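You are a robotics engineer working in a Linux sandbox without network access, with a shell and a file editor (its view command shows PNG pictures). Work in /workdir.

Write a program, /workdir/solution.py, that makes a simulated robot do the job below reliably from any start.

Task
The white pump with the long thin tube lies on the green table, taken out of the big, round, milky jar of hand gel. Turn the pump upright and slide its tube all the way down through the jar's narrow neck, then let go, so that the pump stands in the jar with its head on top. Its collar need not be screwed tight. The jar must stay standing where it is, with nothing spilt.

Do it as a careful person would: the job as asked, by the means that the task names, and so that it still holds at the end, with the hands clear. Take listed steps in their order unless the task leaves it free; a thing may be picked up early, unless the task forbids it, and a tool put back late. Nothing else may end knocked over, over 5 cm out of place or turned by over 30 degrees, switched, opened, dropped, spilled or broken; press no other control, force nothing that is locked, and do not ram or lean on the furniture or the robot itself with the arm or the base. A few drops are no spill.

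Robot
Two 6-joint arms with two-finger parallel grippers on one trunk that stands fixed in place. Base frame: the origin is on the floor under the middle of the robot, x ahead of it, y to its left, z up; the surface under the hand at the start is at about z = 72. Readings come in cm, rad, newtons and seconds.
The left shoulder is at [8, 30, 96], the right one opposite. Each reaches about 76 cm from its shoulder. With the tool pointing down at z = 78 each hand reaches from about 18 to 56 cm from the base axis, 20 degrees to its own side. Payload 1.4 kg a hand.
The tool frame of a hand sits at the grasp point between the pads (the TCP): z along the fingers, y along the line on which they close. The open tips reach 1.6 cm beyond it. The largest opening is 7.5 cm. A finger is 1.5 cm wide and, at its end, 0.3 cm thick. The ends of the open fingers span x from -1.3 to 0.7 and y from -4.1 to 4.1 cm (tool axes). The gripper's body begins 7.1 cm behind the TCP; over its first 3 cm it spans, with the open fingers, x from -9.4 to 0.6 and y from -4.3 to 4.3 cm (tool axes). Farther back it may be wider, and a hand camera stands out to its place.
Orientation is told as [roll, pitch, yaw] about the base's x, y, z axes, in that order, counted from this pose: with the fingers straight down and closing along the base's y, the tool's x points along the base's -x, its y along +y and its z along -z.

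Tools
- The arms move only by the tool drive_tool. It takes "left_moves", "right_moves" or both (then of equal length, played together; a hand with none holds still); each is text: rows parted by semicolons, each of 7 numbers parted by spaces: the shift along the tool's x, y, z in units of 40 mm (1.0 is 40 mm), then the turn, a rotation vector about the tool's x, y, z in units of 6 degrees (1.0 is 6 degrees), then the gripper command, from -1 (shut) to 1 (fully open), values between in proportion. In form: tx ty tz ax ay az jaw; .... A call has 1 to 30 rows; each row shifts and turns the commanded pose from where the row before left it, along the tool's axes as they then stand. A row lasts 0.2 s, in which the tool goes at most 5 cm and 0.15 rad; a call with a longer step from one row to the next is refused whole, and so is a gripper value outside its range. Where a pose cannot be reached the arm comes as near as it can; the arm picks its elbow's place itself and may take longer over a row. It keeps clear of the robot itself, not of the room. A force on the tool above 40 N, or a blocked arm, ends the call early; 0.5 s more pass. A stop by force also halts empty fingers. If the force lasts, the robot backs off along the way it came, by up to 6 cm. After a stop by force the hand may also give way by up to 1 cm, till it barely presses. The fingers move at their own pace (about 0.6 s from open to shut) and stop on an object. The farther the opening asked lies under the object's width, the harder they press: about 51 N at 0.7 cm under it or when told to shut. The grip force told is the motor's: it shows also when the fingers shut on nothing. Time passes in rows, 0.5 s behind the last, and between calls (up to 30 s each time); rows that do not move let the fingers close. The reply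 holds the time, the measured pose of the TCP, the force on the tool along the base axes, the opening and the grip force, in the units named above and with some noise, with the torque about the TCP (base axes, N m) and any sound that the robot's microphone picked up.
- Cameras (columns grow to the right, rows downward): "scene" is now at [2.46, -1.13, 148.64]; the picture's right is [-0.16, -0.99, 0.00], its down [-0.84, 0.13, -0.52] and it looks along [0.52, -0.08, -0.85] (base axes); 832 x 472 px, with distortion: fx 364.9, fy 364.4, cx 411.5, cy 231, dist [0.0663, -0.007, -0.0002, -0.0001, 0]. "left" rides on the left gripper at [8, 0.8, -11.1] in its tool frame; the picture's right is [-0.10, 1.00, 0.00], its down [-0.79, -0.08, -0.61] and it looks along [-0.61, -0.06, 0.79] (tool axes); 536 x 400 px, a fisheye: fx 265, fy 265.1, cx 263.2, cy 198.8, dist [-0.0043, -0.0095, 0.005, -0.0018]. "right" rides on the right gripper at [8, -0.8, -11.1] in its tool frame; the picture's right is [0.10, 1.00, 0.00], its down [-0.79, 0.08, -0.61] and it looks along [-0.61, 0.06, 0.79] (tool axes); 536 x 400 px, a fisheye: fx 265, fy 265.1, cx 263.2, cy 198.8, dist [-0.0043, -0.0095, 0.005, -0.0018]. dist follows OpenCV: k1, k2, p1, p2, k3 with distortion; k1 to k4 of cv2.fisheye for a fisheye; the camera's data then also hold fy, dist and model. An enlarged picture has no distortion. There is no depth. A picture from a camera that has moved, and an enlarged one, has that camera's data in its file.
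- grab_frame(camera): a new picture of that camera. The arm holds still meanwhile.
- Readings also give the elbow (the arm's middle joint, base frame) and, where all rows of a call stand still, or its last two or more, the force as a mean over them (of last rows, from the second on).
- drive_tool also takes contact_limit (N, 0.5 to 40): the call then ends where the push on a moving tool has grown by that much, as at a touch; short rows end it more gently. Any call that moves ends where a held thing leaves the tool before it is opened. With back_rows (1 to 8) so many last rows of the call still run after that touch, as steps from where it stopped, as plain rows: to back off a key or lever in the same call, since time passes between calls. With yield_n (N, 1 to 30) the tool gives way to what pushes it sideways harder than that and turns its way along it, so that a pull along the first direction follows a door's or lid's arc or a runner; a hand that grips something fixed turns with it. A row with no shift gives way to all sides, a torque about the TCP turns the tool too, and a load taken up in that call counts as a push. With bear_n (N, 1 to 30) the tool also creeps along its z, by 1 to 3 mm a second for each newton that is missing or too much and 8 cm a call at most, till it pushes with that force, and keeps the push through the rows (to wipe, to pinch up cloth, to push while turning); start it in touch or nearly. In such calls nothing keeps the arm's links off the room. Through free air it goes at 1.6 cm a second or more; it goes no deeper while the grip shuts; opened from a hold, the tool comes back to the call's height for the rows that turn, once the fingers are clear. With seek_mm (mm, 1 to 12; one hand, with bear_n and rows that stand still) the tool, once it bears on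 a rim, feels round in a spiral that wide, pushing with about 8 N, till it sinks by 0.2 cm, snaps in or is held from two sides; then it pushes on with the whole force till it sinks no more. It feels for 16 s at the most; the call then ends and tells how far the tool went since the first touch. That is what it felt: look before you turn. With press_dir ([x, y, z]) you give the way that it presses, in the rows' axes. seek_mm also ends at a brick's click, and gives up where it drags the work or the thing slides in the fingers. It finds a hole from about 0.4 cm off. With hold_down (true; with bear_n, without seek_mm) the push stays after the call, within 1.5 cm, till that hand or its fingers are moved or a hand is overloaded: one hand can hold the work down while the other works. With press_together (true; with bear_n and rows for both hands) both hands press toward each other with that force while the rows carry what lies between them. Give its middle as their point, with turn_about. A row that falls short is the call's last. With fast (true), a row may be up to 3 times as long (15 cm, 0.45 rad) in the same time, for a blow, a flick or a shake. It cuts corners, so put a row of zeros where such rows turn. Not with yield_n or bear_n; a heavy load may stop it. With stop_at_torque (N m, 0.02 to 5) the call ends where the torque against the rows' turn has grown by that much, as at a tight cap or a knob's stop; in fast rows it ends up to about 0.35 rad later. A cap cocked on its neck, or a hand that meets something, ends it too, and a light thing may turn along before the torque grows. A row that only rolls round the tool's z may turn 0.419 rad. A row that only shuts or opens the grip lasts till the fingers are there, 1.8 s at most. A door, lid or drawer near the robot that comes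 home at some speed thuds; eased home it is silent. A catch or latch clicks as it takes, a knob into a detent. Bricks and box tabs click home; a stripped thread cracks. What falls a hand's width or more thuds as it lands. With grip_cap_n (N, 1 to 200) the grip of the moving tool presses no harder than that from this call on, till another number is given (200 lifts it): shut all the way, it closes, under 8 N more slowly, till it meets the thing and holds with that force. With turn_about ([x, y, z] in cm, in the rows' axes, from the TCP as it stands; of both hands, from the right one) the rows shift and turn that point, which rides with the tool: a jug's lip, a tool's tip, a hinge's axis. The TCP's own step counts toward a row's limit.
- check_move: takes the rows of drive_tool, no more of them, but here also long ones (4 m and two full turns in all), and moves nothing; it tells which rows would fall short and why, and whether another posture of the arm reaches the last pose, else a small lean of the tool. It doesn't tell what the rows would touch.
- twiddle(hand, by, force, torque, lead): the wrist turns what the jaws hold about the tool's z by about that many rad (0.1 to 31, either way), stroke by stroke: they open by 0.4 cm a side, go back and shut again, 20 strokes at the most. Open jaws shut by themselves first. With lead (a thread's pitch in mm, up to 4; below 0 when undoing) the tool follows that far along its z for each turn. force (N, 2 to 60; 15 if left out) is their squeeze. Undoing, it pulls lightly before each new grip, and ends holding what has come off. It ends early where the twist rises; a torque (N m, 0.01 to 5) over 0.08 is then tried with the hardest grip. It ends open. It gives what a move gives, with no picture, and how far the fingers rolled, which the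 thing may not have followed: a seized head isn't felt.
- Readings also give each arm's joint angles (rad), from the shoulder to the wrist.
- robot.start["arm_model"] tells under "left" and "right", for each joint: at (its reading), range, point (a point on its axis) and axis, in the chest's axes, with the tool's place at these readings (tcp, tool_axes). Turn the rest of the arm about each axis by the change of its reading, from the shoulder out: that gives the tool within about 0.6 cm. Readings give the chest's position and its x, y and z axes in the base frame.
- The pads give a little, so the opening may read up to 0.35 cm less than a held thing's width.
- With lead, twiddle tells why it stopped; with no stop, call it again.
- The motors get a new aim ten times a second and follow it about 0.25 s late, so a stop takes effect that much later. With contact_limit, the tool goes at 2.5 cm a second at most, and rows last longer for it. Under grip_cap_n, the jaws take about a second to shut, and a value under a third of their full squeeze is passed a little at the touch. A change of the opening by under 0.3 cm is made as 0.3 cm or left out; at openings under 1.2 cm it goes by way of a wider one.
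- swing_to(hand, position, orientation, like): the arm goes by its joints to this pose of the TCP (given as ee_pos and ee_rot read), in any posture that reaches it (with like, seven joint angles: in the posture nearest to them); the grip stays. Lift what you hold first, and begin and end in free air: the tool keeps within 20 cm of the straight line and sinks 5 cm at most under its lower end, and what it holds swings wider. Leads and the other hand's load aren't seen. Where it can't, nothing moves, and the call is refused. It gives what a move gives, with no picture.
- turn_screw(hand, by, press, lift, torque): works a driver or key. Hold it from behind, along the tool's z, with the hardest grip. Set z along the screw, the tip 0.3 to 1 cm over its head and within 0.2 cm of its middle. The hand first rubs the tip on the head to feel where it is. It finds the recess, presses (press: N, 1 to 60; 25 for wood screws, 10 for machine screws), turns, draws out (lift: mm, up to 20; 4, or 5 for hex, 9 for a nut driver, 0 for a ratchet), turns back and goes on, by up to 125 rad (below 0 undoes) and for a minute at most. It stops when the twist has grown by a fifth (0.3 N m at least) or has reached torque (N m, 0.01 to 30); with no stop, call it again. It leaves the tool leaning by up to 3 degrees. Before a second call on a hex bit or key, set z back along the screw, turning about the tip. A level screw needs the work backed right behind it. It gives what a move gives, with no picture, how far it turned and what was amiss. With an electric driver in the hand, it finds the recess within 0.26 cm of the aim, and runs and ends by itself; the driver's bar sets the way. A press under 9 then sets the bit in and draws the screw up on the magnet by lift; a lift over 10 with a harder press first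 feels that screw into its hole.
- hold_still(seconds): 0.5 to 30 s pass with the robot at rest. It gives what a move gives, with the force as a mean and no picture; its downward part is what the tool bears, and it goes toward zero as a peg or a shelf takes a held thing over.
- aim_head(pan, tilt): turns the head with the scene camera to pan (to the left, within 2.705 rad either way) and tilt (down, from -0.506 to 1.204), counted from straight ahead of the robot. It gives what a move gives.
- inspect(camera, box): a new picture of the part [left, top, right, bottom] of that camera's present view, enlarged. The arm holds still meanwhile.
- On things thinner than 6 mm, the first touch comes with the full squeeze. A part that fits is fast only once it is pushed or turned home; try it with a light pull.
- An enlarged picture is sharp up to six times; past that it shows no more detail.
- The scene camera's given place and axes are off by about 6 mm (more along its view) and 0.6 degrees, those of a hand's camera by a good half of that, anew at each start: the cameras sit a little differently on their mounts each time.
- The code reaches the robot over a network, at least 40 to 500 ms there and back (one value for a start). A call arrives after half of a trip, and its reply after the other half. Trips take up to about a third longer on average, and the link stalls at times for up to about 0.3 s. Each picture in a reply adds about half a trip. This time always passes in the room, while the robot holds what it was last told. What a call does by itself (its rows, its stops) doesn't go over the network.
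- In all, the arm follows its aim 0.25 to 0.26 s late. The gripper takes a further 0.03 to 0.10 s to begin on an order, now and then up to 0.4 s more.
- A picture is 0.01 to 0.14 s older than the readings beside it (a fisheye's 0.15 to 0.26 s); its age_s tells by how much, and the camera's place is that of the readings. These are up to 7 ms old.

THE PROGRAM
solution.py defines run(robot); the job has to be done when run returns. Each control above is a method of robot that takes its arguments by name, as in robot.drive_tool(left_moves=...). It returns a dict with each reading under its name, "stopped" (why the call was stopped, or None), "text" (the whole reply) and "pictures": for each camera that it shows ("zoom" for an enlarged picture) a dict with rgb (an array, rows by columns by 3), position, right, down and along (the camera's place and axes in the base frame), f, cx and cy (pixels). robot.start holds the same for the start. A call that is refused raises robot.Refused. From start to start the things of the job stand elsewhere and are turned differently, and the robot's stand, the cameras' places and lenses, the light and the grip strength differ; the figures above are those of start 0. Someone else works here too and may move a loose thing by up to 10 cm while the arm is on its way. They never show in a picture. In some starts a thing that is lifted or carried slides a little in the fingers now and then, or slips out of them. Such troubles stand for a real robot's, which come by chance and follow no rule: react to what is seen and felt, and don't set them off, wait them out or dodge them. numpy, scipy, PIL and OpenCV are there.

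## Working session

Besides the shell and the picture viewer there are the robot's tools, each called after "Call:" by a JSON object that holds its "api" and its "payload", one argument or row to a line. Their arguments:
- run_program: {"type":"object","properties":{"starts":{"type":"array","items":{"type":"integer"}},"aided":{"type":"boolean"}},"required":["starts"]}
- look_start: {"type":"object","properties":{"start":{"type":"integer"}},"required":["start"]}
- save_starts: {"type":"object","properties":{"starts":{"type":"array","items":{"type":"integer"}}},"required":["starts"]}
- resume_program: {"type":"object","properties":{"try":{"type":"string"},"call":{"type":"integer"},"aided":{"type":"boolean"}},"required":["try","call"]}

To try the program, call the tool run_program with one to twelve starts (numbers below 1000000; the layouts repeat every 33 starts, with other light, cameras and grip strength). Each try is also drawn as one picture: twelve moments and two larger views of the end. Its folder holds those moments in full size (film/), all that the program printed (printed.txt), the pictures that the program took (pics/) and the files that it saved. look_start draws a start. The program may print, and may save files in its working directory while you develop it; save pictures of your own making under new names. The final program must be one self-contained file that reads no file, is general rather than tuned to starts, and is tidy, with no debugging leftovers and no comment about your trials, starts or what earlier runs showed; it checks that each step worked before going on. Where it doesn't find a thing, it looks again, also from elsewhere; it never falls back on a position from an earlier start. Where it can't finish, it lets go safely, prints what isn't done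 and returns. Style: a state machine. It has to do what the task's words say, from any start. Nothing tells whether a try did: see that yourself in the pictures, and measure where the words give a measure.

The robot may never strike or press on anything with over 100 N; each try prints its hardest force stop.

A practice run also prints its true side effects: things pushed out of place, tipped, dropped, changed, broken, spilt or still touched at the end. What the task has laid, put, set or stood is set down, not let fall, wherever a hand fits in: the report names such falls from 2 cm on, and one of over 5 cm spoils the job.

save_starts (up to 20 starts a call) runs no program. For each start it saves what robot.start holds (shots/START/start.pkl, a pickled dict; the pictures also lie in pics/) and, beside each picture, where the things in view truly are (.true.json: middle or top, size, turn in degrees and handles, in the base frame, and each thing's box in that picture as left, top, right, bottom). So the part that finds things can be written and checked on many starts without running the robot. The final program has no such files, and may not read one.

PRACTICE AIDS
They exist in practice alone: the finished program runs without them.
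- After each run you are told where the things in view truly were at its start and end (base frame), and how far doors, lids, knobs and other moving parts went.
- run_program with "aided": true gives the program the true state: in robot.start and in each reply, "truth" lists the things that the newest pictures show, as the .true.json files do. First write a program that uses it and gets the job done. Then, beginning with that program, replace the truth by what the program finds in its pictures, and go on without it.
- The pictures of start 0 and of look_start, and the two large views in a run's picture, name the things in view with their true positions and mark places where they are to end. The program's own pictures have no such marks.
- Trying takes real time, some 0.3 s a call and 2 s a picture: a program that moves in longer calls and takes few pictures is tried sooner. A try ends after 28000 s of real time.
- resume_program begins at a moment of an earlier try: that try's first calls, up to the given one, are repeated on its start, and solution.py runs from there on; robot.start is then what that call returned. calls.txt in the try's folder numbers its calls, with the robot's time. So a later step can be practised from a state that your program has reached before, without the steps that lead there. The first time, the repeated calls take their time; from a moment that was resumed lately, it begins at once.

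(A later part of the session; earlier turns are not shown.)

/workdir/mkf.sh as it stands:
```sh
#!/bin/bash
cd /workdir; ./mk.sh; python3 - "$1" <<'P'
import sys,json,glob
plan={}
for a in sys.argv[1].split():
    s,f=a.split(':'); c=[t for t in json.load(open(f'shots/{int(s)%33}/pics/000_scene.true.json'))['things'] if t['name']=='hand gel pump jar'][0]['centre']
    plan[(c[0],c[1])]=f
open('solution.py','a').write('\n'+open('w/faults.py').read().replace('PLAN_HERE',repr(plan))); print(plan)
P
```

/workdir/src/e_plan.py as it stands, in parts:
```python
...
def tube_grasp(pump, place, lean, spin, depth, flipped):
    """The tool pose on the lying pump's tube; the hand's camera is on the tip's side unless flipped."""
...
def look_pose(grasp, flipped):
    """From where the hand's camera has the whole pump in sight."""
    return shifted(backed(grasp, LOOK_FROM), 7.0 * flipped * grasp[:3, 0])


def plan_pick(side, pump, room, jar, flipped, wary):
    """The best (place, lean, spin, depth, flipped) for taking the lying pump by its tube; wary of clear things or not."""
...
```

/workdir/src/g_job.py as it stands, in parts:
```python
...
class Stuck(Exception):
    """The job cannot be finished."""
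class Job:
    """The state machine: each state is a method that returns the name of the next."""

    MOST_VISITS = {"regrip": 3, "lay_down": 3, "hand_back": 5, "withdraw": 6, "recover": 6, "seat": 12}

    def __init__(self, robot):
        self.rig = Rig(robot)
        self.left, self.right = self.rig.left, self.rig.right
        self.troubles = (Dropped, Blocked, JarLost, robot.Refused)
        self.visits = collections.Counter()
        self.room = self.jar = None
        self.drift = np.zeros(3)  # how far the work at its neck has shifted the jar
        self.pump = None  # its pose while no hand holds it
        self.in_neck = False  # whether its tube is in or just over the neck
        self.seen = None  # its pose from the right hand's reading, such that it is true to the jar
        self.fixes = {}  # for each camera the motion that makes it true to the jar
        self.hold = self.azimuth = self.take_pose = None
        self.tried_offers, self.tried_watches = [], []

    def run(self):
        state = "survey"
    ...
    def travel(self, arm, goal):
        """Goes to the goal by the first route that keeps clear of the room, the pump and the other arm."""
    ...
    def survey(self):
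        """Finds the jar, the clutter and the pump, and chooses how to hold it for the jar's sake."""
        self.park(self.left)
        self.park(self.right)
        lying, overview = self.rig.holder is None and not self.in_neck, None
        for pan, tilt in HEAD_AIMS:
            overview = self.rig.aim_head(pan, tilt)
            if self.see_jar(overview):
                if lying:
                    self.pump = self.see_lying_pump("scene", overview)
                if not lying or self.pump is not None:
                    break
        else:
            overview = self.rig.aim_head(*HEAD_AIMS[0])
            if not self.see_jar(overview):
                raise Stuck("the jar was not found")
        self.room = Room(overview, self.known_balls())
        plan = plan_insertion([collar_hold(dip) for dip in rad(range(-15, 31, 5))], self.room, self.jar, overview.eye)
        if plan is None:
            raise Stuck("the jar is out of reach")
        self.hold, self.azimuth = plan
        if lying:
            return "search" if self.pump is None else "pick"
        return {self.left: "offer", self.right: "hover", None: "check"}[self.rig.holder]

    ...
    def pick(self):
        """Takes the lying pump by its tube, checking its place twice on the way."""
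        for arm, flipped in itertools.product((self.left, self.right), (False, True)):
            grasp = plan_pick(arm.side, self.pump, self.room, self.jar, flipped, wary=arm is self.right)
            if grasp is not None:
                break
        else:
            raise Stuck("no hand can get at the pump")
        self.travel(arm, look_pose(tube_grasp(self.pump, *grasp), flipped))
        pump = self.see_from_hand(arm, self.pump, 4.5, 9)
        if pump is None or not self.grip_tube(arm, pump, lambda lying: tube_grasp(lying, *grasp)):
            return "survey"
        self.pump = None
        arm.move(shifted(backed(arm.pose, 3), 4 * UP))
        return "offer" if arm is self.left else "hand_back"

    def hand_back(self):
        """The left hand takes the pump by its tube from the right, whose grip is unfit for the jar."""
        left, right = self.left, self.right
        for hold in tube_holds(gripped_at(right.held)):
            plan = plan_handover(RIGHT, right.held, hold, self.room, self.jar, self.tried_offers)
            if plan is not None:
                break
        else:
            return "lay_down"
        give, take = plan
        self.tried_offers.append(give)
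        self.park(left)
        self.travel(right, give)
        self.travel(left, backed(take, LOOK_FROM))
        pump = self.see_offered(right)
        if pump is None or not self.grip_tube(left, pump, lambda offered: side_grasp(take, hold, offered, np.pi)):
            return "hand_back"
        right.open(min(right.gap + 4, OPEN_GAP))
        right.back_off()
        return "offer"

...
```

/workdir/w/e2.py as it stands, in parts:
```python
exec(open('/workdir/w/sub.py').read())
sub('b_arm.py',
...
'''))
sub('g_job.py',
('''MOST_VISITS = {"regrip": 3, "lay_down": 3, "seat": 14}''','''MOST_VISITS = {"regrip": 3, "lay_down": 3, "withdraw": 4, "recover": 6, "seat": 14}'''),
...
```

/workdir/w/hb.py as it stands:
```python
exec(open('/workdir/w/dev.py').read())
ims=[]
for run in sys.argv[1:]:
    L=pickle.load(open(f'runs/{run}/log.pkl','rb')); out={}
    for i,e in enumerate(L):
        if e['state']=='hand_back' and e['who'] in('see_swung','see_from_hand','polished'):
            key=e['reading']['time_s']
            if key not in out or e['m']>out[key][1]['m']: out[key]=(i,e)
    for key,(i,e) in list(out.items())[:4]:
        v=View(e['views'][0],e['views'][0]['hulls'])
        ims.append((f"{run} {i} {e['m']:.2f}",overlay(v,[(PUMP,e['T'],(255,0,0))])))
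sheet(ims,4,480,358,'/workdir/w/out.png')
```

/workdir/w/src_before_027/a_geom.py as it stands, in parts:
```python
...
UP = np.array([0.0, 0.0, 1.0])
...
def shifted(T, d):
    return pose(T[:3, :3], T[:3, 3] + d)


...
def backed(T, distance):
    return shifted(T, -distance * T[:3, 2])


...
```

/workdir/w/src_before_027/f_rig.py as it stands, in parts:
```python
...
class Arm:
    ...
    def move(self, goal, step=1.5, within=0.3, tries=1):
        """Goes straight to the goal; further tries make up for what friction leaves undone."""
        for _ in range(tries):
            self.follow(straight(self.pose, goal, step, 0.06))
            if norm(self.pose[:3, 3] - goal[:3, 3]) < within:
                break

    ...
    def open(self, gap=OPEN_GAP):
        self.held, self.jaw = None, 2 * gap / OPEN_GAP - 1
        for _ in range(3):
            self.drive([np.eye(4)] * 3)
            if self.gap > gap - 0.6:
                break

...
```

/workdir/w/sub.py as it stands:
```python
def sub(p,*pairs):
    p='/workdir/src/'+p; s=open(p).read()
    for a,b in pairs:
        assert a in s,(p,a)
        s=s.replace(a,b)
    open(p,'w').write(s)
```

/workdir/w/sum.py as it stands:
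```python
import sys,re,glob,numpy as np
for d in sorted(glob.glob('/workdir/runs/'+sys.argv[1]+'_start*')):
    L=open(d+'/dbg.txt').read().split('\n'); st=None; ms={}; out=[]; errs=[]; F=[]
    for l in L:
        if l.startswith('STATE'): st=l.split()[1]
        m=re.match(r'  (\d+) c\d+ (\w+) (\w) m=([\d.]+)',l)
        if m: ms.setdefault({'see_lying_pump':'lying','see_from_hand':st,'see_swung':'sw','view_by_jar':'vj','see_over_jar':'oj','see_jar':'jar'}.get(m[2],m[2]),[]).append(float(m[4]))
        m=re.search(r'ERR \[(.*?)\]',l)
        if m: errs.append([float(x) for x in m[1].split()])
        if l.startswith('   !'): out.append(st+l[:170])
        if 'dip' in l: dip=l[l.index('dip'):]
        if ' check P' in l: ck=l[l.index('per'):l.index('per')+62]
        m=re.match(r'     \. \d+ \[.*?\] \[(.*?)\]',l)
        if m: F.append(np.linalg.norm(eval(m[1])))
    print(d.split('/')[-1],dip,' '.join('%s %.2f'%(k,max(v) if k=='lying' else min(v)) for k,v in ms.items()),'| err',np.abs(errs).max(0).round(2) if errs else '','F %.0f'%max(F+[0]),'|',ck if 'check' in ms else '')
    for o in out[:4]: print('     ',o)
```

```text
truly, at the end (base frame, cm): pump collar middle [29.5, -22.1, 75.9], turned 66.0 degrees; hand gel pump jar middle [66.3, -10.0, 81.8], turned -177.0 degrees; sixth empty oval bottle press disc middle [42.4, -52.3, 88.2], turned to 0.0 degrees (shut 0.0, open 22.0); white cap middle [42.4, -52.3, 86.8], turned 65.0 degrees; fifth empty oval bottle press disc middle [35.4, -59.4, 88.2], turned to -0.0 degrees (shut 0.0, open 22.0); fourth empty oval bottle press disc middle [48.4, -58.3, 88.2], turned to 0.0 degrees (shut 0.0, open 22.0); white cap middle [35.4, -59.4, 86.8], turned 58.0 degrees; white cap middle [48.4, -58.3, 86.8], turned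 51.0 degrees; third empty oval bottle press disc middle [41.4, -65.4, 88.2], turned to 0.0 degrees (shut 0.0, open 22.0); white cap middle [41.4, -65.4, 86.8], turned 44.0 degrees; measuring jug middle [40.3, -33.2, 79.2], turned -105.0 degrees; empty oval bottle middle [42.4, -52.3, 79.7], turned 65.0 degrees; second empty oval bottle press disc middle [54.4, -64.3, 88.2], turned to -0.0 degrees (shut 0.0, open 22.0); white cap middle [54.4, -64.3, 86.8], turned 37.0 degrees
truly, parts that move: sixth empty oval bottle press disc turns from 0 (shut) to 22 (open) degrees: 0 at the start, 0 to 0 on the way, 0 at the end; fourth empty oval bottle press disc turns from 0 (shut) to 22 (open) degrees: 0 at the start, 0 to 0 on the way, 0 at the end; hand gel spout turns from -180 (shut) to 180 (open) degrees: -0 at the start, -0 to -0 on the way, 0 at the end; second empty oval bottle press disc turns from 0 (shut) to 22 (open) degrees: -0 at the start, -0 to -0 on the way, -0 at the end; fifth empty oval bottle press disc turns from 0 (shut) to 22 (open) degrees: -0 at the start, -0 to -0 on the way, -0 at the end; third empty oval bottle press disc turns from 0 (shut) to 22 (open) degrees: 0 at the start, 0 to 0 on the way, 0 at the end; first empty oval bottle press disc turns from 0 (shut) to 22 (open) degrees: -0 at the start, -0 to -0 on the way, -0 at the end; hand gel pump slides from 0 (shut) to 25 (open) mm: -0 at the start, -0 to -0 on the way, -0 at the end
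FAULT slipR
Trouble in the step 'hover': the pump slipped out of the right hand
Not done: the pump is not known to stand in the jar, as the step 'survey' was needed too often.
survey pick offer take hover recover survey pick survey pick survey pick survey pick survey pick survey pick survey pick survey pick survey

start 15: the program ran to its end; ended at 98 s after 71 calls; force stops 0; side effects: none; picture: runs/027_start15/film.png
truly, at the start (base frame, cm): pump collar middle [63.2, 8.8, 75.9], turned 73.0 degrees; hand gel pump jar middle [69.8, -14.2, 81.8], turned -104.0 degrees; measuring jug middle [43.8, -36.8, 79.2], turned -105.0 degrees; spray bottle trigger middle [34.4, -17.4, 94.5], turned to -0.0 degrees (shut 0.0, open 20.0); spray bottle middle [31.8, -14.8, 85.5], turned 135.0 degrees; sixth empty oval bottle press disc middle [46.0, -55.9, 88.2], turned to 0.0 degrees (shut 0.0, open 22.0); white cap middle [46.0, -55.9, 86.8], turned 65.0 degrees; funnel middle [24.0, -46.7, 76.4], turned 165.0 degrees; empty oval bottle middle [46.0, -55.9, 79.7], turned 65.0 degrees; white cap middle [38.9, -62.9, 86.8], turned 58.0 degrees; fourth empty oval bottle press disc middle [52.0, -61.9, 88.2], turned to 0.0 degrees (shut 0.0, open 22.0); white cap middle [52.0, -61.9, 86.8], turned 51.0 degrees; empty oval bottle middle [38.9, -62.9, 79.7], turned 58.0 degrees; empty oval bottle middle [52.0, -61.9, 79.7], turned 51.0 degrees; kitchen scale middle [70.0, -47.4, 72.9], turned 45.0 degrees; hand gel spout middle [73.1, 18.7, 72.8], turned to -0.0 degrees (shut -180.0, open 180.0)
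truly, at the end (base frame, cm): pump collar middle [69.9, -14.2, 82.9], turned 164.0 degrees; hand gel pump jar middle [69.9, -14.2, 81.8], turned -104.0 degrees; sixth empty oval bottle press disc middle [46.0, -55.9, 88.2], turned to 0.0 degrees (shut 0.0, open 22.0); white cap middle [46.0, -55.9, 86.8], turned 65.0 degrees; fifth empty oval bottle press disc middle [38.9, -62.9, 88.2], turned to -0.0 degrees (shut 0.0, open 22.0); white cap middle [38.9, -62.9, 86.8], turned 58.0 degrees; fourth empty oval bottle press disc middle [52.0, -61.9, 88.2], turned to 0.0 degrees (shut 0.0, open 22.0); measuring jug middle [43.8, -36.8, 79.2], turned -105.0 degrees; white cap middle [52.0, -61.9, 86.8], turned 51.0 degrees; third empty oval bottle press disc middle [44.9, -68.9, 88.2], turned to 0.0 degrees (shut 0.0, open 22.0); empty oval bottle middle [46.0, -55.9, 79.7], turned 65.0 degrees; white cap middle [44.9, -68.9, 86.8], turned 44.0 degrees; second empty oval bottle press disc middle [58.0, -67.9, 88.2], turned to -0.0 degrees (shut 0.0, open 22.0); empty oval bottle middle [38.9, -62.9, 79.7], turned 58.0 degrees; spray bottle middle [31.8, -14.8, 85.5], turned 135.0 degrees; hand gel pump middle [69.9, -14.2, 96.2], slid to -0.0 (shut 0.0, open 2.5)
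truly, parts that move: spray bottle trigger turns from 0 (shut) to 20 (open) degrees: -0 at the start, -0 to -0 on the way, -0 at the end; sixth empty oval bottle press disc turns from 0 (shut) to 22 (open) degrees: 0 at the start, 0 to 0 on the way, 0 at the end; fourth empty oval bottle press disc turns from 0 (shut) to 22 (open) degrees: 0 at the start, 0 to 0 on the way, 0 at the end; hand gel spout turns from -180 (shut) to 180 (open) degrees: -0 at the start, -0 to -0 on the way, -0 at the end; second empty oval bottle press disc turns from 0 (shut) to 22 (open) degrees: -0 at the start, -0 to -0 on the way, -0 at the end; fifth empty oval bottle press disc turns from 0 (shut) to 22 (open) degrees: -0 at the start, -0 to -0 on the way, -0 at the end; third empty oval bottle press disc turns from 0 (shut) to 22 (open) degrees: 0 at the start, 0 to 0 on the way, 0 at the end; hand gel pump slides from 0 (shut) to 25 (open) mm: -0 at the start, -0 to -0 on the way, -0 at the end
FAULT unseated
Done: the pump stands in the jar.
survey pick offer take hover aim lower release check

start 24: the program ran to its end; ended at 227 s after 156 calls; force stops 1, the hardest at 40 N; side effects: none; picture: runs/027_start24/film.png
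truly, at the start (base frame, cm): pump collar middle [60.2, 11.5, 75.9], turned 78.0 degrees; hand gel pump jar middle [61.9, -8.8, 81.8], turned -133.0 degrees; measuring jug middle [40.3, -33.2, 79.2], turned -105.0 degrees; sixth empty oval bottle press disc middle [42.4, -52.3, 88.2], turned to 0.0 degrees (shut 0.0, open 22.0); white cap middle [42.4, -52.3, 86.8], turned 65.0 degrees; spray bottle middle [28.3, -11.3, 85.5], turned 135.0 degrees; empty oval bottle middle [42.4, -52.3, 79.7], turned 65.0 degrees; funnel middle [20.5, -43.1, 76.4], turned 165.0 degrees; fourth empty oval bottle press disc middle [48.4, -58.3, 88.2], turned to 0.0 degrees (shut 0.0, open 22.0); white cap middle [48.4, -58.3, 86.8], turned 51.0 degrees; empty oval bottle middle [48.4, -58.3, 79.7], turned 51.0 degrees; empty oval bottle middle [35.4, -59.4, 79.7], turned 58.0 degrees; kitchen scale middle [66.5, -43.8, 72.9], turned 45.0 degrees; hand gel spout middle [69.1, 22.1, 72.8], turned to -0.0 degrees (shut -180.0, open 180.0); empty oval bottle middle [41.4, -65.4, 79.7], turned 44.0 degrees; hand gel pump middle [71.4, 18.1, 73.7], slid to -0.0 (shut 0.0, open 2.5)
truly, at the end (base frame, cm): pump collar middle [61.6, -9.1, 82.9], turned -118.0 degrees; hand gel pump jar middle [61.6, -9.1, 81.8], turned -135.0 degrees; sixth empty oval bottle press disc middle [42.4, -52.3, 88.2], turned to 0.0 degrees (shut 0.0, open 22.0); white cap middle [42.4, -52.3, 86.8], turned 65.0 degrees; fifth empty oval bottle press disc middle [35.4, -59.4, 88.2], turned to -0.0 degrees (shut 0.0, open 22.0); fourth empty oval bottle press disc middle [48.4, -58.3, 88.2], turned to 0.0 degrees (shut 0.0, open 22.0); white cap middle [35.4, -59.4, 86.8], turned 58.0 degrees; white cap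 middle [48.4, -58.3, 86.8], turned 51.0 degrees; third empty oval bottle press disc middle [41.4, -65.4, 88.2], turned to 0.0 degrees (shut 0.0, open 22.0); white cap middle [41.4, -65.4, 86.8], turned 44.0 degrees; measuring jug middle [40.3, -33.2, 79.2], turned -105.0 degrees; empty oval bottle middle [42.4, -52.3, 79.7], turned 65.0 degrees; second empty oval bottle press disc middle [54.4, -64.3, 88.2], turned to -0.0 degrees (shut 0.0, open 22.0); white cap middle [54.4, -64.3, 86.8], turned 37.0 degrees; empty oval bottle middle [35.4, -59.4, 79.7], turned 58.0 degrees; hand gel spout middle [57.5, -6.9, 96.4], turned to -0.0 degrees (shut -180.0, open 180.0)
truly, parts that move: sixth empty oval bottle press disc turns from 0 (shut) to 22 (open) degrees: 0 at the start, 0 to 0 on the way, 0 at the end; fourth empty oval bottle press disc turns from 0 (shut) to 22 (open) degrees: 0 at the start, 0 to 0 on the way, 0 at the end; hand gel spout turns from -180 (shut) to 180 (open) degrees: -0 at the start, -0 to -0 on the way, -0 at the end; hand gel pump slides from 0 (shut) to 25 (open) mm: -0 at the start, -0 to -0 on the way, -0 at the end; second empty oval bottle press disc turns from 0 (shut) to 22 (open) degrees: -0 at the start, -0 to -0 on the way, -0 at the end; fifth empty oval bottle press disc turns from 0 (shut) to 22 (open) degrees: -0 at the start, -0 to -0 on the way, -0 at the end; third empty oval bottle press disc turns from 0 (shut) to 22 (open) degrees: 0 at the start, 0 to 0 on the way, 0 at the end; spray bottle trigger turns from 0 (shut) to 20 (open) degrees: -0 at the start, -0 to -0 on the way, -0 at the end
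FAULT slipHover
Trouble in the step 'withdraw': the pump slipped out of the right hand
Done: the pump stands in the jar.
survey pick offer take hover aim withdraw recover survey check survey pick offer take hover aim lower seat release check
```

```bash
cd /workdir && python3 w/sum.py 027 | cut -c1-230; python3 w/tips.py 027 | cut -c1-120; echo; sed -n '/STATE recover/,$p' runs/027_start7/dbg.txt | cut -c1-170 | head -36; echo; grep -A4 'STATE hand_back' runs/027_start20/dbg.txt | cut -c1-150 | head -24; python3 w/hb.py 027_start20 027_start11
```

```text
027_start0 dip 30 az 68 jar 0.76 lying 0.79 pick 0.60 sw 0.63 take 0.63 vj 0.57 oj 0.60 check 0.67 | err [0.27 0.15 0.39] F 12 | per [0.72 0.58] head 0.58 rel [ 0.15 -0.05 20.32] [ 0.01 -0.01
027_start11 dip 5 az 37 jar 0.54 lying 0.78 pick 0.59 sw 0.57 hand_back 0.66 take 0.54 polished 0.54 vj 0.51 oj 0.58 check 0.66 | err [0.17 0.17 0.5 ] F 12 | per [0.66 0.63] head 0.61 rel [ 0.04 -0.11 20.71] [ 0.01 -0.02
      lay_down   ! 21 left 34.7 stopped in row 13 (left hand): the force on the tool changed by as much as was asked; the commanded pose now lies on the row's line, as far along as the
027_start15 dip 0 az 43 jar 0.66 lying 0.78 pick 0.68 sw 0.63 take 0.59 vj 0.61 oj 0.66 check 0.70 | err [0.25 0.14 0.24] F 0 | per [0.73 0.62] head 0.59 rel [ 0.08 -0.01 20.66] [ 0. -0.] ER
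027_start19 dip 30 az 67 jar 0.73 lying 0.81 pick 0.65 sw 0.26 take 0.60 vj 0.62 oj 0.64 check 0.72 | err [0.17 0.06 0.08] F 14 | per [0.71 0.69] head 0.56 rel [ 0.09 -0.06 20.59] [0. 0.] ERR 
027_start2 dip 5 az 78 jar 0.63 lying 0.76 pick 0.73 sw 0.55 take 0.53 polished 0.53 vj 0.47 oj 0.56 check 0.63 | err [0.39 0.15 0.67] F 8 | per [0.72 0.5 ] head 0.55 rel [ 0.17 -0.06 20.49] [ 0.01 -0.  
027_start20 dip 0 az 36 jar 0.71 lying 0.81 pick 0.53 polished 0.50 sw 0.18 hand_back 0.50 | err  F 0 | 
027_start24 dip 15 az 56 jar 0.64 lying 0.78 pick 0.69 sw 0.05 take 0.67 vj 0.51 oj 0.13 polished 0.22 check 0.21 | err [15.94  4.5  38.81] F 14 | per [0.63 0.49] head 0.56 rel [-0.03  0.02 20.69] [-0.03  0.  
      hover   ! 41 right 63.8 None ['heard: thud, thud'] [59.31, -9.63, 113.91] gap 7.14
      recover   ! 51 left 93.4 None ['left hand out of reach, approached as far as the arm can: row 2 (row 2: joint 4 at its end (1 is at the shoulder); short by 0.5 cm and 0.0 rad)']
      seat   ! 145 right 211.2 stopped in row 1 (right hand): the force on the tool passed its limit at 40 N (the readings are from after the stop); the commanded pose is now the m
027_start29 dip 30 az 69 jar 0.73 lying 0.78 pick 0.63 sw 0.57 take 0.50 polished 0.50 vj 0.61 oj 0.60 check 0.73 | err [0.42 0.14 0.08] F 12 | per [0.77 0.65] head 0.60 rel [ 0.08 -0.07 20.61] [ 0.01 -0.01
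027_start3 dip 30 az 40 jar 0.68 lying 0.79 pick 0.65 sw 0.63 take 0.62 vj 0.64 oj 0.66 check 0.73 | err [0.09 0.13 0.07] F 11 | per [0.73 0.69] head 0.65 rel [ 0.05  0.03 20.61] [-0.01 -0.01
027_start5 dip 30 az 41 jar 0.72 lying 0.78 pick 0.49 polished 0.52 sw 0.61 take 0.59 vj 0.61 oj 0.61 check 0.60 | err [0.23 0.27 0.42] F 13 | per [0.73 0.43] head 0.55 rel [ 0.12 -0.05 20.48] [ 0.01 -0.01
027_start7 dip 5 az 45 jar 0.63 lying 0.79 pick 0.64 sw 0.59 take 0.55 | err  F 0 | 
      take   ! 36 right 57.8 None ['heard: thud, thud'] [57.3, 6.02, 109.06] gap 7.11
      recover   ! 40 left 65.8 None ['left hand out of reach, approached as far as the arm can: row 5 (row 5: joint 4 at its end (1 is at the shoulder); short by 1.4 cm and 0.0 rad)']
      pick   ! 57 left 96.3 None ['left hand out of reach, approached as far as the arm can: row 1 (row 1: the arm would meet the other arm; short by 2.7 cm and 0.052 rad)'] [19.87
      pick   ! 58 left 97.2 None ['left hand out of reach, approached as far as the arm can: row 1 (row 1: the arm would meet the other arm; short by 1.4 cm and 0.035 rad)'] [19.89
027_start8 dip 30 az 50 jar 0.73 lying 0.80 pick 0.49 polished 0.55 sw 0.64 take 0.65 vj 0.62 oj 0.63 check 0.68 | err [0.16 0.12 0.16] F 10 | per [0.75 0.57] head 0.62 rel [ 0.01 -0.01 20.65] [-0.   -0.01
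      seat   ! 74 right 106.0 stopped in row 1 (right hand): the force on the tool passed its limit at 40 N (the readings are from after the stop); the commanded pose is now the me
027_start19  dip  29/ 30 tip  0.00 (plan  0.19) dp [-0.36  0.36  0.23] moved 0.3: 0.0
027_start24  dip  14/ 15 tip  0.03 (plan  0.21) dp [-0.26  0.04  0.19] moved 0.4: 0.2
027_start2   dip   6/  5 tip  0.05 (plan  0.26) dp [-0.21  0.23  0.11] moved 0.1: 0.0
027_start29  dip  30/ 30 tip  0.14 (plan  0.19) dp [-0.08 -0.13  0.03] moved 0.2: -0.0
027_start11  dip   5/  5 tip  0.16 (plan  0.26) dp [-0.13  0.16  0.2 ] moved 0.1: 0.1
027_start8   dip  29/ 30 tip  0.24 (plan  0.19) dp [ 0.08  0.15 -0.06] moved 0.3: 0.1
027_start0   dip  29/ 30 tip  0.32 (plan  0.19) dp [0.09 0.28 0.08] moved 0.2: 0.0
027_start3   dip  29/ 30 tip  0.39 (plan  0.19) dp [0.14 0.1  0.13] moved 0.3: 0.0
027_start5   dip  28/ 30 tip  0.57 (plan  0.19) dp [0.35 0.37 0.08] moved 0.5: 0.0

STATE recover t 62.9 call 38 gaps 7.5 0.0
   ! 40 left 65.8 None ['left hand out of reach, approached as far as the arm can: row 5 (row 5: joint 4 at its end (1 is at the shoulder); short by 1.4 cm and 0.0 rad)']
STATE survey t 69.3 call 42 gaps 7.5 7.5
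  9 c49 see_jar J m=0.63 d=[-0.2  -0.03  0.26] 1.0deg 0.3s
  10 c50 see_lying_pump P m=0.63 d=[ 0.52  0.14 -0.18] 3.9deg 0.5s
  11 c50 see_lying_pump P m=0.59 d=[ 0.72  0.14 -0.32] 9.4deg 0.3s
  12 c51 see_lying_pump P m=0.41 d=[-4.27 -0.79 -0.1 ] 4.1deg 0.8s
  13 c51 see_lying_pump P m=0.46 d=[-1.48  0.59  0.02] 3.8deg 0.4s
  14 c52 see_lying_pump P m=0.24 d=[ 0.99 -2.83  0.23] 2.9deg 0.4s
  15 c52 see_lying_pump P m=0.30 d=[-1.49 -2.01 -0.1 ] 4.9deg 0.2s
  16 c53 see_lying_pump P m=0.20 d=[ 1.99 -2.87  0.  ] 5.9deg 0.4s
  17 c53 see_lying_pump P m=0.23 d=[ 3.81 -2.51  0.19] 10.8deg 0.3s
  18 c54 see_lying_pump P m=0.35 d=[0.92 3.41 0.05] 4.9deg 0.5s
  19 c54 see_lying_pump P m=0.31 d=[ 0.36  2.78 -0.02] 6.2deg 0.4s
  20 c55 see_lying_pump P m=0.22 d=[-0.87 -1.04 -0.17] 5.3deg 0.5s
  21 c55 see_lying_pump P m=0.25 d=[-0.74 -0.82 -0.13] 3.5deg 0.5s
  jar [ 66.11 -10.91] true [ 66.3 -10.   72. ] pump (array([ 38.73, -19.56,  74.17]), array([ 0.93,  0.34, -0.12])) dip 5 az 45
STATE pick t 79.7 call 55 gaps 7.5 7.5
   ! 57 left 96.3 None ['left hand out of reach, approached as far as the arm can: row 1 (row 1: the arm would meet the other arm; short by 2.7 cm and 0.052 rad)'] [19.87
   ! 58 left 97.2 None ['left hand out of reach, approached as far as the arm can: row 1 (row 1: the arm would meet the other arm; short by 1.4 cm and 0.035 rad)'] [19.89
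  22 c59 see_from_hand P m=0.67 d=[-0.3  -0.31 -0.96] 2.7deg err [-0.09 -0.92 -1.04] 3.8 0.6s
   ! 60 left 99.3 None ['left hand out of reach, approached as far as the arm can: row 1 (row 1: the arm would meet the other arm; short by 1.4 cm and 0.017 rad)'] [19.84
   ! 61 left 100.2 None ['left hand out of reach, approached as far as the arm can: row 1 (row 1: the arm would meet the other arm; short by 1.5 cm and 0.017 rad)'] [19.8
  23 c62 see_from_hand P m=0.67 d=[ 0.03 -0.01 -0.02] 0.1deg err [-0.06 -0.93 -1.06] 3.7 0.1s
   ! 63 left 101.4 None ['left hand out of reach, approached as far as the arm can: row 1 (row 1: the arm would meet the other arm; short by 0.7 cm and 0.017 rad)'] [19.8
   ! 64 left 102.2 None ['left hand out of reach, approached as far as the arm can: row 1 (row 1: the arm would meet the other arm; short by 0.8 cm and 0.017 rad)'] [19.8
   ! 65 left 103.5 None ['left hand out of reach, approached as far as the arm can: row 3 (row 3: the arm would meet the other arm; short by 0.7 cm and 0.017 rad)'] [20.0
   ! 66 left 104.3 None ['left hand out of reach, approached as far as the arm can: row 1 (row 1: the arm would meet the other arm; short by 0.8 cm and 0.017 rad)'] [20.0
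   ! 67 left 105.2 None ['left hand out of reach, approached as far as the arm can: row 1 (row 1: the arm would meet the other arm; short by 0.8 cm and 0.017 rad)'] [20.0
   ! 68 left 106.0 None ['left hand out of reach, approached as far as the arm can: row 1 (row 1: the arm would meet the other arm; short by 0.8 cm and 0.017 rad)'] [20.0
STATE survey t 111.1 call 71 gaps 4.5 7.5
  24 c76 see_jar J m=0.63 d=[-0.21 -0.04  0.23] 1.1deg 0.3s
  25 c77 see_lying_pump P m=0.64 d=[ 0.51  0.15 -0.16] 3.9deg 0.3s
  26 c77 see_lying_pump P m=0.61 d=[ 0.65  0.15 -0.25] 10.7deg 0.3s
  27 c78 see_lying_pump P m=0.41 d=[-4.27 -0.79 -0.1 ] 4.2deg 0.5s
  28 c78 see_lying_pump P m=0.45 d=[-1.47  0.61  0.02] 3.8deg 0.3s

STATE hand_back t 65.6 call 39 gaps 7.49 0.4
  11 c44 see_swung P m=0.63 d=[-1.49 -3.79 -0.88] 3.1deg err [ 1.4   0.   -1.16] 1.6 1.5s
  12 c47 see_from_hand P m=0.60 d=[0.53 0.25 0.41] 0.3deg err [ 1.94  0.29 -0.8 ] 2.0 0.2s
STATE hand_back t 88.9 call 53 gaps 4.54 0.4
  13 c60 see_swung P m=0.67 d=[-1.27 -3.79 -0.51] 3.9deg err [ 1.59 -0.03 -0.86] 2.9 1.7s
  14 c62 see_from_hand P m=0.54 d=[ 0.24 -0.21  0.08] 0.4deg err [ 1.67  0.02 -0.79] 2.5 0.3s
  15 c62 polished P m=0.54 d=[0.03 0.01 0.03] 0.1deg err [ 1.69  0.02 -0.75] 2.6 0.5s
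  16 c62 polished P m=0.54 d=[0.   0.   0.01] 0.1deg err [ 1.7   0.02 -0.75] 2.7 0.9s
STATE hand_back t 120.3 call 68 gaps 4.46 0.4
  17 c75 see_swung P m=0.61 d=[-2.43 -2.93 -0.44] 3.6deg err [ 1.27  0.41 -0.92] 2.3 1.4s
  18 c78 see_from_hand P m=0.50 d=[ 0.4  -0.42  0.25] 0.2deg err [ 1.4   0.28 -0.59] 2.3 0.2s
  19 c78 polished P m=0.50 d=[ 0.07 -0.02  0.07] 0.6deg err [ 1.47  0.26 -0.53] 2.6 0.4s
  20 c78 polished P m=0.50 d=[-0.03  0.01 -0.  ] 0.4deg err [ 1.44  0.26 -0.53] 3.0 0.4s
STATE hand_back t 149.6 call 84 gaps 4.5 0.4
  21 c91 see_swung P m=0.57 d=[-0.39 -3.56 -1.3 ] 8.4deg err [ 2.23  0.   -0.9 ] 2.5 1.0s
  22 c94 see_from_hand P m=0.57 d=[-0.05  0.05  0.18] 0.5deg err [ 1.91  0.24 -0.76] 1.9 0.2s
STATE hand_back t 183.5 call 100 gaps 4.46 0.4
  23 c107 see_swung P m=0.46 d=[ 1.06 -2.53 -0.9 ] 13.2deg err [ 3.64  0.74 -0.13] 12.3 1.1s
  24 c107 see_swung P m=0.61 d=[-1.19 -5.2   2.39] 8.9deg err [ 2.03 -0.11 -1.03] 2.2 1.0s
  25 c110 see_from_hand P m=0.57 d=[-0.12  0.09  0.32] 1.7deg err [ 1.8   0.1  -0.93] 3.0 0.2s
STATE hand_back t 211.2 call 116 gaps 4.5 0.4
  26 c123 see_swung P m=0.45 d=[-0.01 -2.5  -1.29] 13.6deg err [ 2.62  0.66 -0.26] 15.3 1.2s
  27 c123 see_swung P m=0.50 d=[-0.05 -5.05  3.12] 12.1deg err [ 3.25  0.   -0.  ] 12.4 1.0s
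  28 c123 see_swung P m=0.21 d=[-0.34  6.56 -0.14] 12.7deg err [1.2  6.62 4.09] 37.2 1.0s
```

View /workdir/w/out.png

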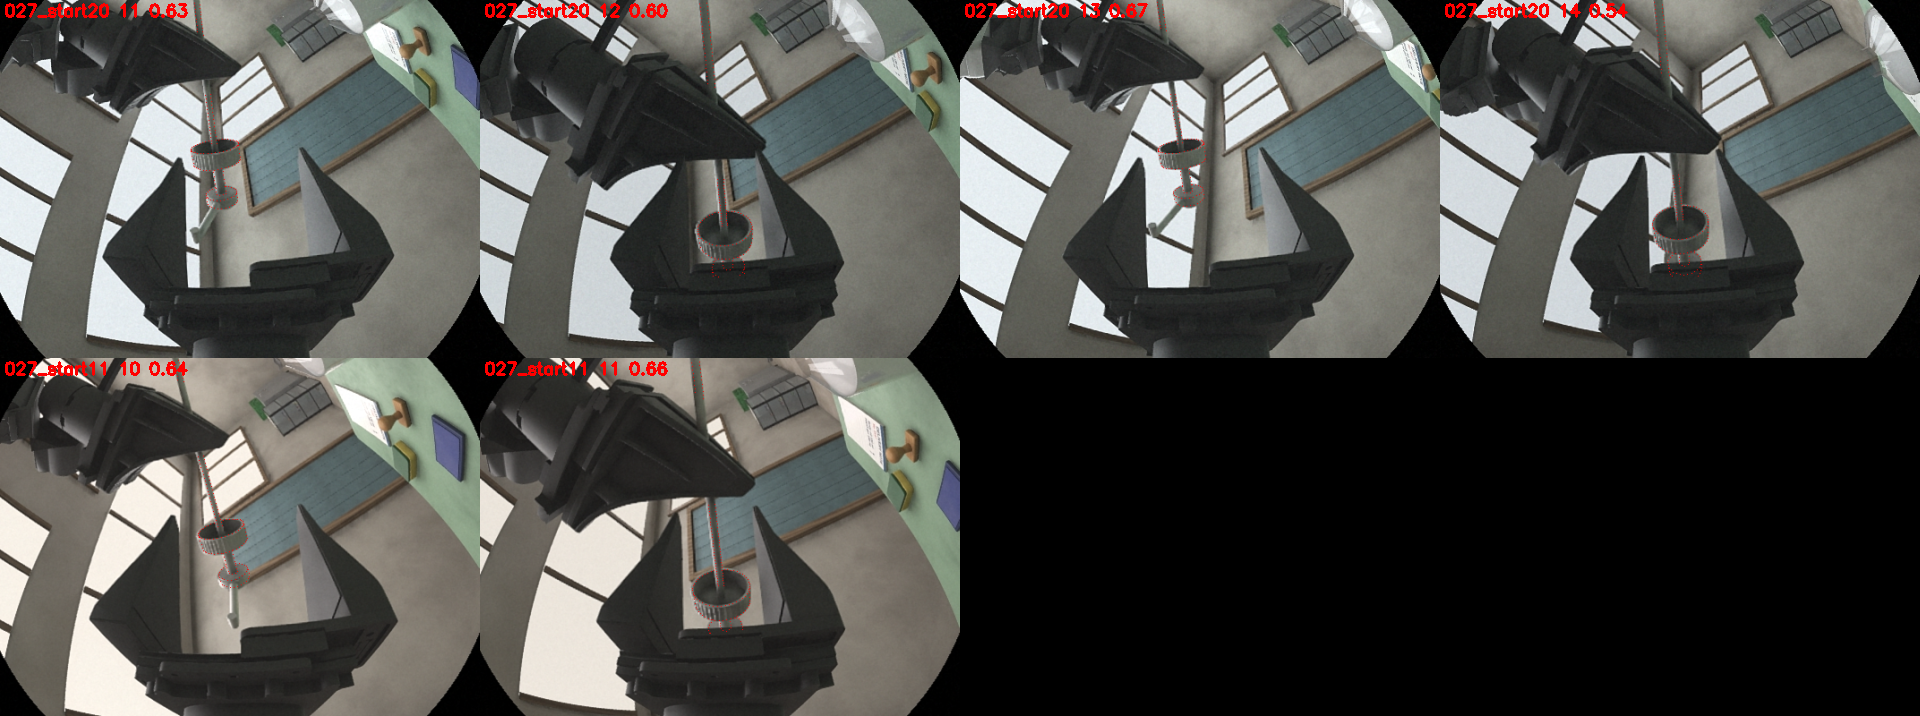

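```bash
cd /workdir && sed -n '/STATE seat/,/STATE release/p' runs/027_start8/dbg.txt | cut -c1-210;  sed -n '/STATE seat/,/STATE release/p' runs/027_start24/dbg.txt | cut -c1-160; grep -c 'passed its limit' runs/02[0-7]*/dbg.txt | grep -v ':0'; cat src/d_survey.py | sed -n 1,167p | grep -n 'def \|class '
```

```text
STATE seat t 88.1 call 59 gaps 7.45 4.56
     . 60 [56.69, -7.7, 95.38] [-8.9, -1.4, 0.4] 4.56
  29 c61 view_by_jar J m=0.75 d=[-0.01 -0.   -0.  ] 0.0deg 0.2s
  30 c62 view_by_jar J m=0.66 d=[0.03 0.01 0.  ] 0.0deg 0.2s
  31 c62 see_over_jar P m=0.70 d=[-0.18  0.   -0.07] 0.7deg per [0.62 0.68] head 0.33 rel [ 0.42  0.64 22.84] [0.14 0.18] ERR [-0.04  0.02  0.09] [0. 0.] 0.6s
     . 63 [56.73, -7.64, 95.25] [-5.8, -2.4, 0.1] 4.56
     . 64 [56.82, -7.62, 94.8] [-6.0, -1.5, 0.1] 4.56
     . 65 [57.17, -7.35, 94.83] [6.4, 1.0, 1.6] 4.56
     . 66 [56.95, -7.63, 93.98] [1.5, 0.7, 0.5] 4.56
     . 67 [56.98, -7.58, 93.96] [2.0, 0.0, 1.9] 4.56
     . 68 [57.02, -7.72, 93.98] [7.8, 3.9, 1.7] 4.56
     . 69 [56.78, -7.88, 93.96] [-3.4, -0.6, 0.5] 4.56
     . 70 [56.45, -8.35, 93.76] [9.2, 3.4, 1.5] 4.56
     . 71 [56.41, -8.31, 93.74] [7.1, 2.6, -0.2] 4.56
     . 72 [56.29, -8.48, 93.65] [0.0, 2.2, 0.3] 4.56
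     . 73 [56.18, -8.62, 93.61] [7.9, 2.8, -0.6] 4.56
   ! 74 right 106.0 stopped in row 1 (right hand): the force on the tool passed its limit at 40 N (the readings are from after the stop); the commanded pose is now the measured one ['stopped in row 1 (right han
     . 75 [56.02, -8.66, 93.47] [1.2, 0.7, 0.1] 4.56
  32 c76 view_by_jar J m=0.73 d=[-0.18 -0.07 -0.  ] 0.0deg 0.2s
  33 c77 view_by_jar J m=0.65 d=[-0.05 -0.08  0.  ] 0.0deg 0.3s
  34 c77 see_over_jar P m=0.63 d=[0.1  0.06 0.01] 1.0deg per [0.03 0.63] head 0.39 rel [ 0.11 -0.1  20.73] [0.02 0.02] ERR [ 0.16 -0.12  0.03] [ 0.01 -0.  ] 0.4s
STATE release t 107.0 call 77 gaps 7.45 4.56
STATE seat t 194.7 call 127 gaps 7.48 4.59
     . 128 [61.34, -7.95, 94.91] [-2.6, -1.2, -0.8] 4.59
     . 129 [61.54, -7.98, 95.14] [-6.0, -1.3, -0.4] 4.59
  75 c130 view_by_jar J m=0.51 d=[ 0.17  0.04 -0.  ] 0.0deg 0.3s
  76 c131 view_by_jar J m=0.52 d=[-0.04 -0.21  0.  ] 0.0deg 0.2s
  77 c131 see_over_jar P m=0.51 d=[-0.01  0.01 -0.4 ] 0.8deg per [0.35 0.54] head 0.41 rel [ 0.32  0.8  22.72] [0.14 0.18] ERR [0.05 0.03 0.1 ] [ 0.   -0.01] 0.
     . 132 [61.64, -8.03, 95.1] [-6.3, -0.8, -1.0] 4.59
     . 133 [62.0, -7.97, 95.06] [-8.3, -1.4, 0.6] 4.59
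     . 134 [61.93, -8.02, 94.67] [1.4, 0.7, 1.9] 4.59
     . 135 [61.73, -8.01, 93.95] [-1.1, -0.8, 1.7] 4.59
     . 136 [61.75, -7.87, 93.78] [-4.9, -1.3, -0.1] 4.59
     . 137 [61.82, -7.95, 93.84] [2.6, 0.5, -1.0] 4.59
     . 138 [61.76, -8.31, 93.82] [9.4, 2.8, 1.4] 4.59
     . 139 [61.41, -8.79, 93.62] [11.5, 3.3, 0.0] 4.59
     . 140 [61.4, -8.79, 93.6] [10.2, 2.8, -0.2] 4.59
     . 141 [61.26, -8.91, 93.52] [11.1, 3.3, -1.4] 4.59
     . 142 [61.12, -9.21, 93.44] [12.9, 5.2, -2.1] 4.59
     . 143 [60.93, -9.39, 93.36] [9.8, 3.5, -0.6] 4.59
     . 144 [60.75, -9.49, 93.4] [5.2, 3.3, 0.3] 4.59
   ! 145 right 211.2 stopped in row 1 (right hand): the force on the tool passed its limit at 40 N (the readings are from after the stop); the commanded pose is
     . 146 [60.81, -9.17, 93.3] [-2.6, -0.1, -1.5] 4.56
  78 c147 view_by_jar J m=0.54 d=[-0.29 -0.26 -0.  ] 0.0deg 0.2s
  79 c148 view_by_jar J m=0.54 d=[-0.04 -0.04  0.  ] 0.0deg 0.1s
  80 c148 see_over_jar P m=0.44 d=[ 0.13 -0.05  0.17] 1.3deg per [0.27 0.51] head 0.38 rel [ 0.08 -0.08 20.79] [0.01 0.02] ERR [ 0.11 -0.05 -0.01] [-0.    0.01]
STATE release t 212.0 call 148 gaps 7.48 4.56
runs/020_start47/dbg.txt:1
runs/023_start15/dbg.txt:1
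runs/023_start9/dbg.txt:1
runs/024_start2/dbg.txt:2
runs/024_start29/dbg.txt:6
runs/024_start3/dbg.txt:4
runs/024_start5/dbg.txt:2
runs/025_start2/dbg.txt:2
runs/025_start5/dbg.txt:2
runs/027_start24/dbg.txt:1
runs/027_start8/dbg.txt:1
8:def plane_grid(cell, z):
13:def table_colour(view):
25:def table_top(view, colour):
37:def peaks_of(score, width, count):
42:def find_jar(view):
69:def lying_pose(collar, azimuth, head_down):
75:def pump_candidates(view):
107:def covered(view, balls):
115:def around(cells, distance):
120:class Room:
127:    def __init__(self, view, known_balls):
144:    def from_clutter(self, balls, with_glass=False):
150:    def from_edge(self, points):
155:    def from_table(balls):
159:    def from_jar(balls, jar):
165:    def clearance(self, balls, jar):
```

```bash
cd /workdir && python3 - <<'E'
exec(open('w/sub.py').read())
sub('g_job.py',
('''        """Takes the lying pump by its tube, checking its place twice on the way."""
        for arm, flipped in itertools.product((self.left, self.right), (False, True)):
            grasp = plan_pick(arm.side, self.pump, self.room, self.jar, flipped, wary=arm is self.right)
            if grasp is not None:
                break
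        else:
            raise Stuck("no hand can get at the pump")
        self.travel(arm, look_pose(tube_grasp(self.pump, *grasp), flipped))
''','''        """Takes the lying pump by its tube, checking its place twice on the way; two misses call for another way."""
        ways = ((arm, plan_pick(arm.side, self.pump, self.room, self.jar, flipped, wary=arm is self.right))
                for arm, flipped in itertools.product((self.left, self.right), (False, True)))
        ways = itertools.cycle(way for way in ways if way[1] is not None)
        arm, grasp = next(itertools.islice(ways, self.missed_picks // 2, None), (None, None))
        if grasp is None:
            raise Stuck("no hand can get at the pump")
        self.missed_picks += 1
        self.travel(arm, look_pose(tube_grasp(self.pump, *grasp), grasp[-1]))
'''),
('''        self.pump = None
        arm.move(shifted(backed(arm.pose, 3), 4 * UP))''','''        self.pump, self.missed_picks = None, 0
        arm.move(shifted(backed(arm.pose, 3), 4 * UP))'''),
('''        self.tried_offers, self.tried_watches = [], []
''','''        self.tried_offers, self.tried_watches = [], []
        self.missed_picks = 0
'''),
('''np.pi)):
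            return "hand_back"''','''np.pi)):
            return "hand_back" if self.visits["hand_back"] % 2 else "lay_down"'''),
('''        if plan is None:
            raise Stuck("there is no spot to lay it down")''','''        if plan is None:
            return "hand_back" if arm is self.right else "offer"'''),
('''MOST_VISITS = {"regrip": 3, "lay_down": 3, "hand_back": 5, "withdraw": 6, "recover": 6, "seat": 12}''',
 '''MOST_VISITS = {"regrip": 3, "lay_down": 4, "hand_back": 6, "withdraw": 6, "recover": 6, "seat": 12, "survey": 14}'''))
E
./mkf.sh "20:pickR 7:slipR 9:slipL 13:slipL0 22:slipR 30:slipL"
```

```text
1662 solution.py
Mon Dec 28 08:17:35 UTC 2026
{(71.3, -11.3): 'pickR', (66.3, -10.0): 'slipR', (62.1, -2.0): 'slipL', (53.0, -13.5): 'slipL0', (42.6, -3.2): 'slipR', (69.9, -19.9): 'slipL'}
```

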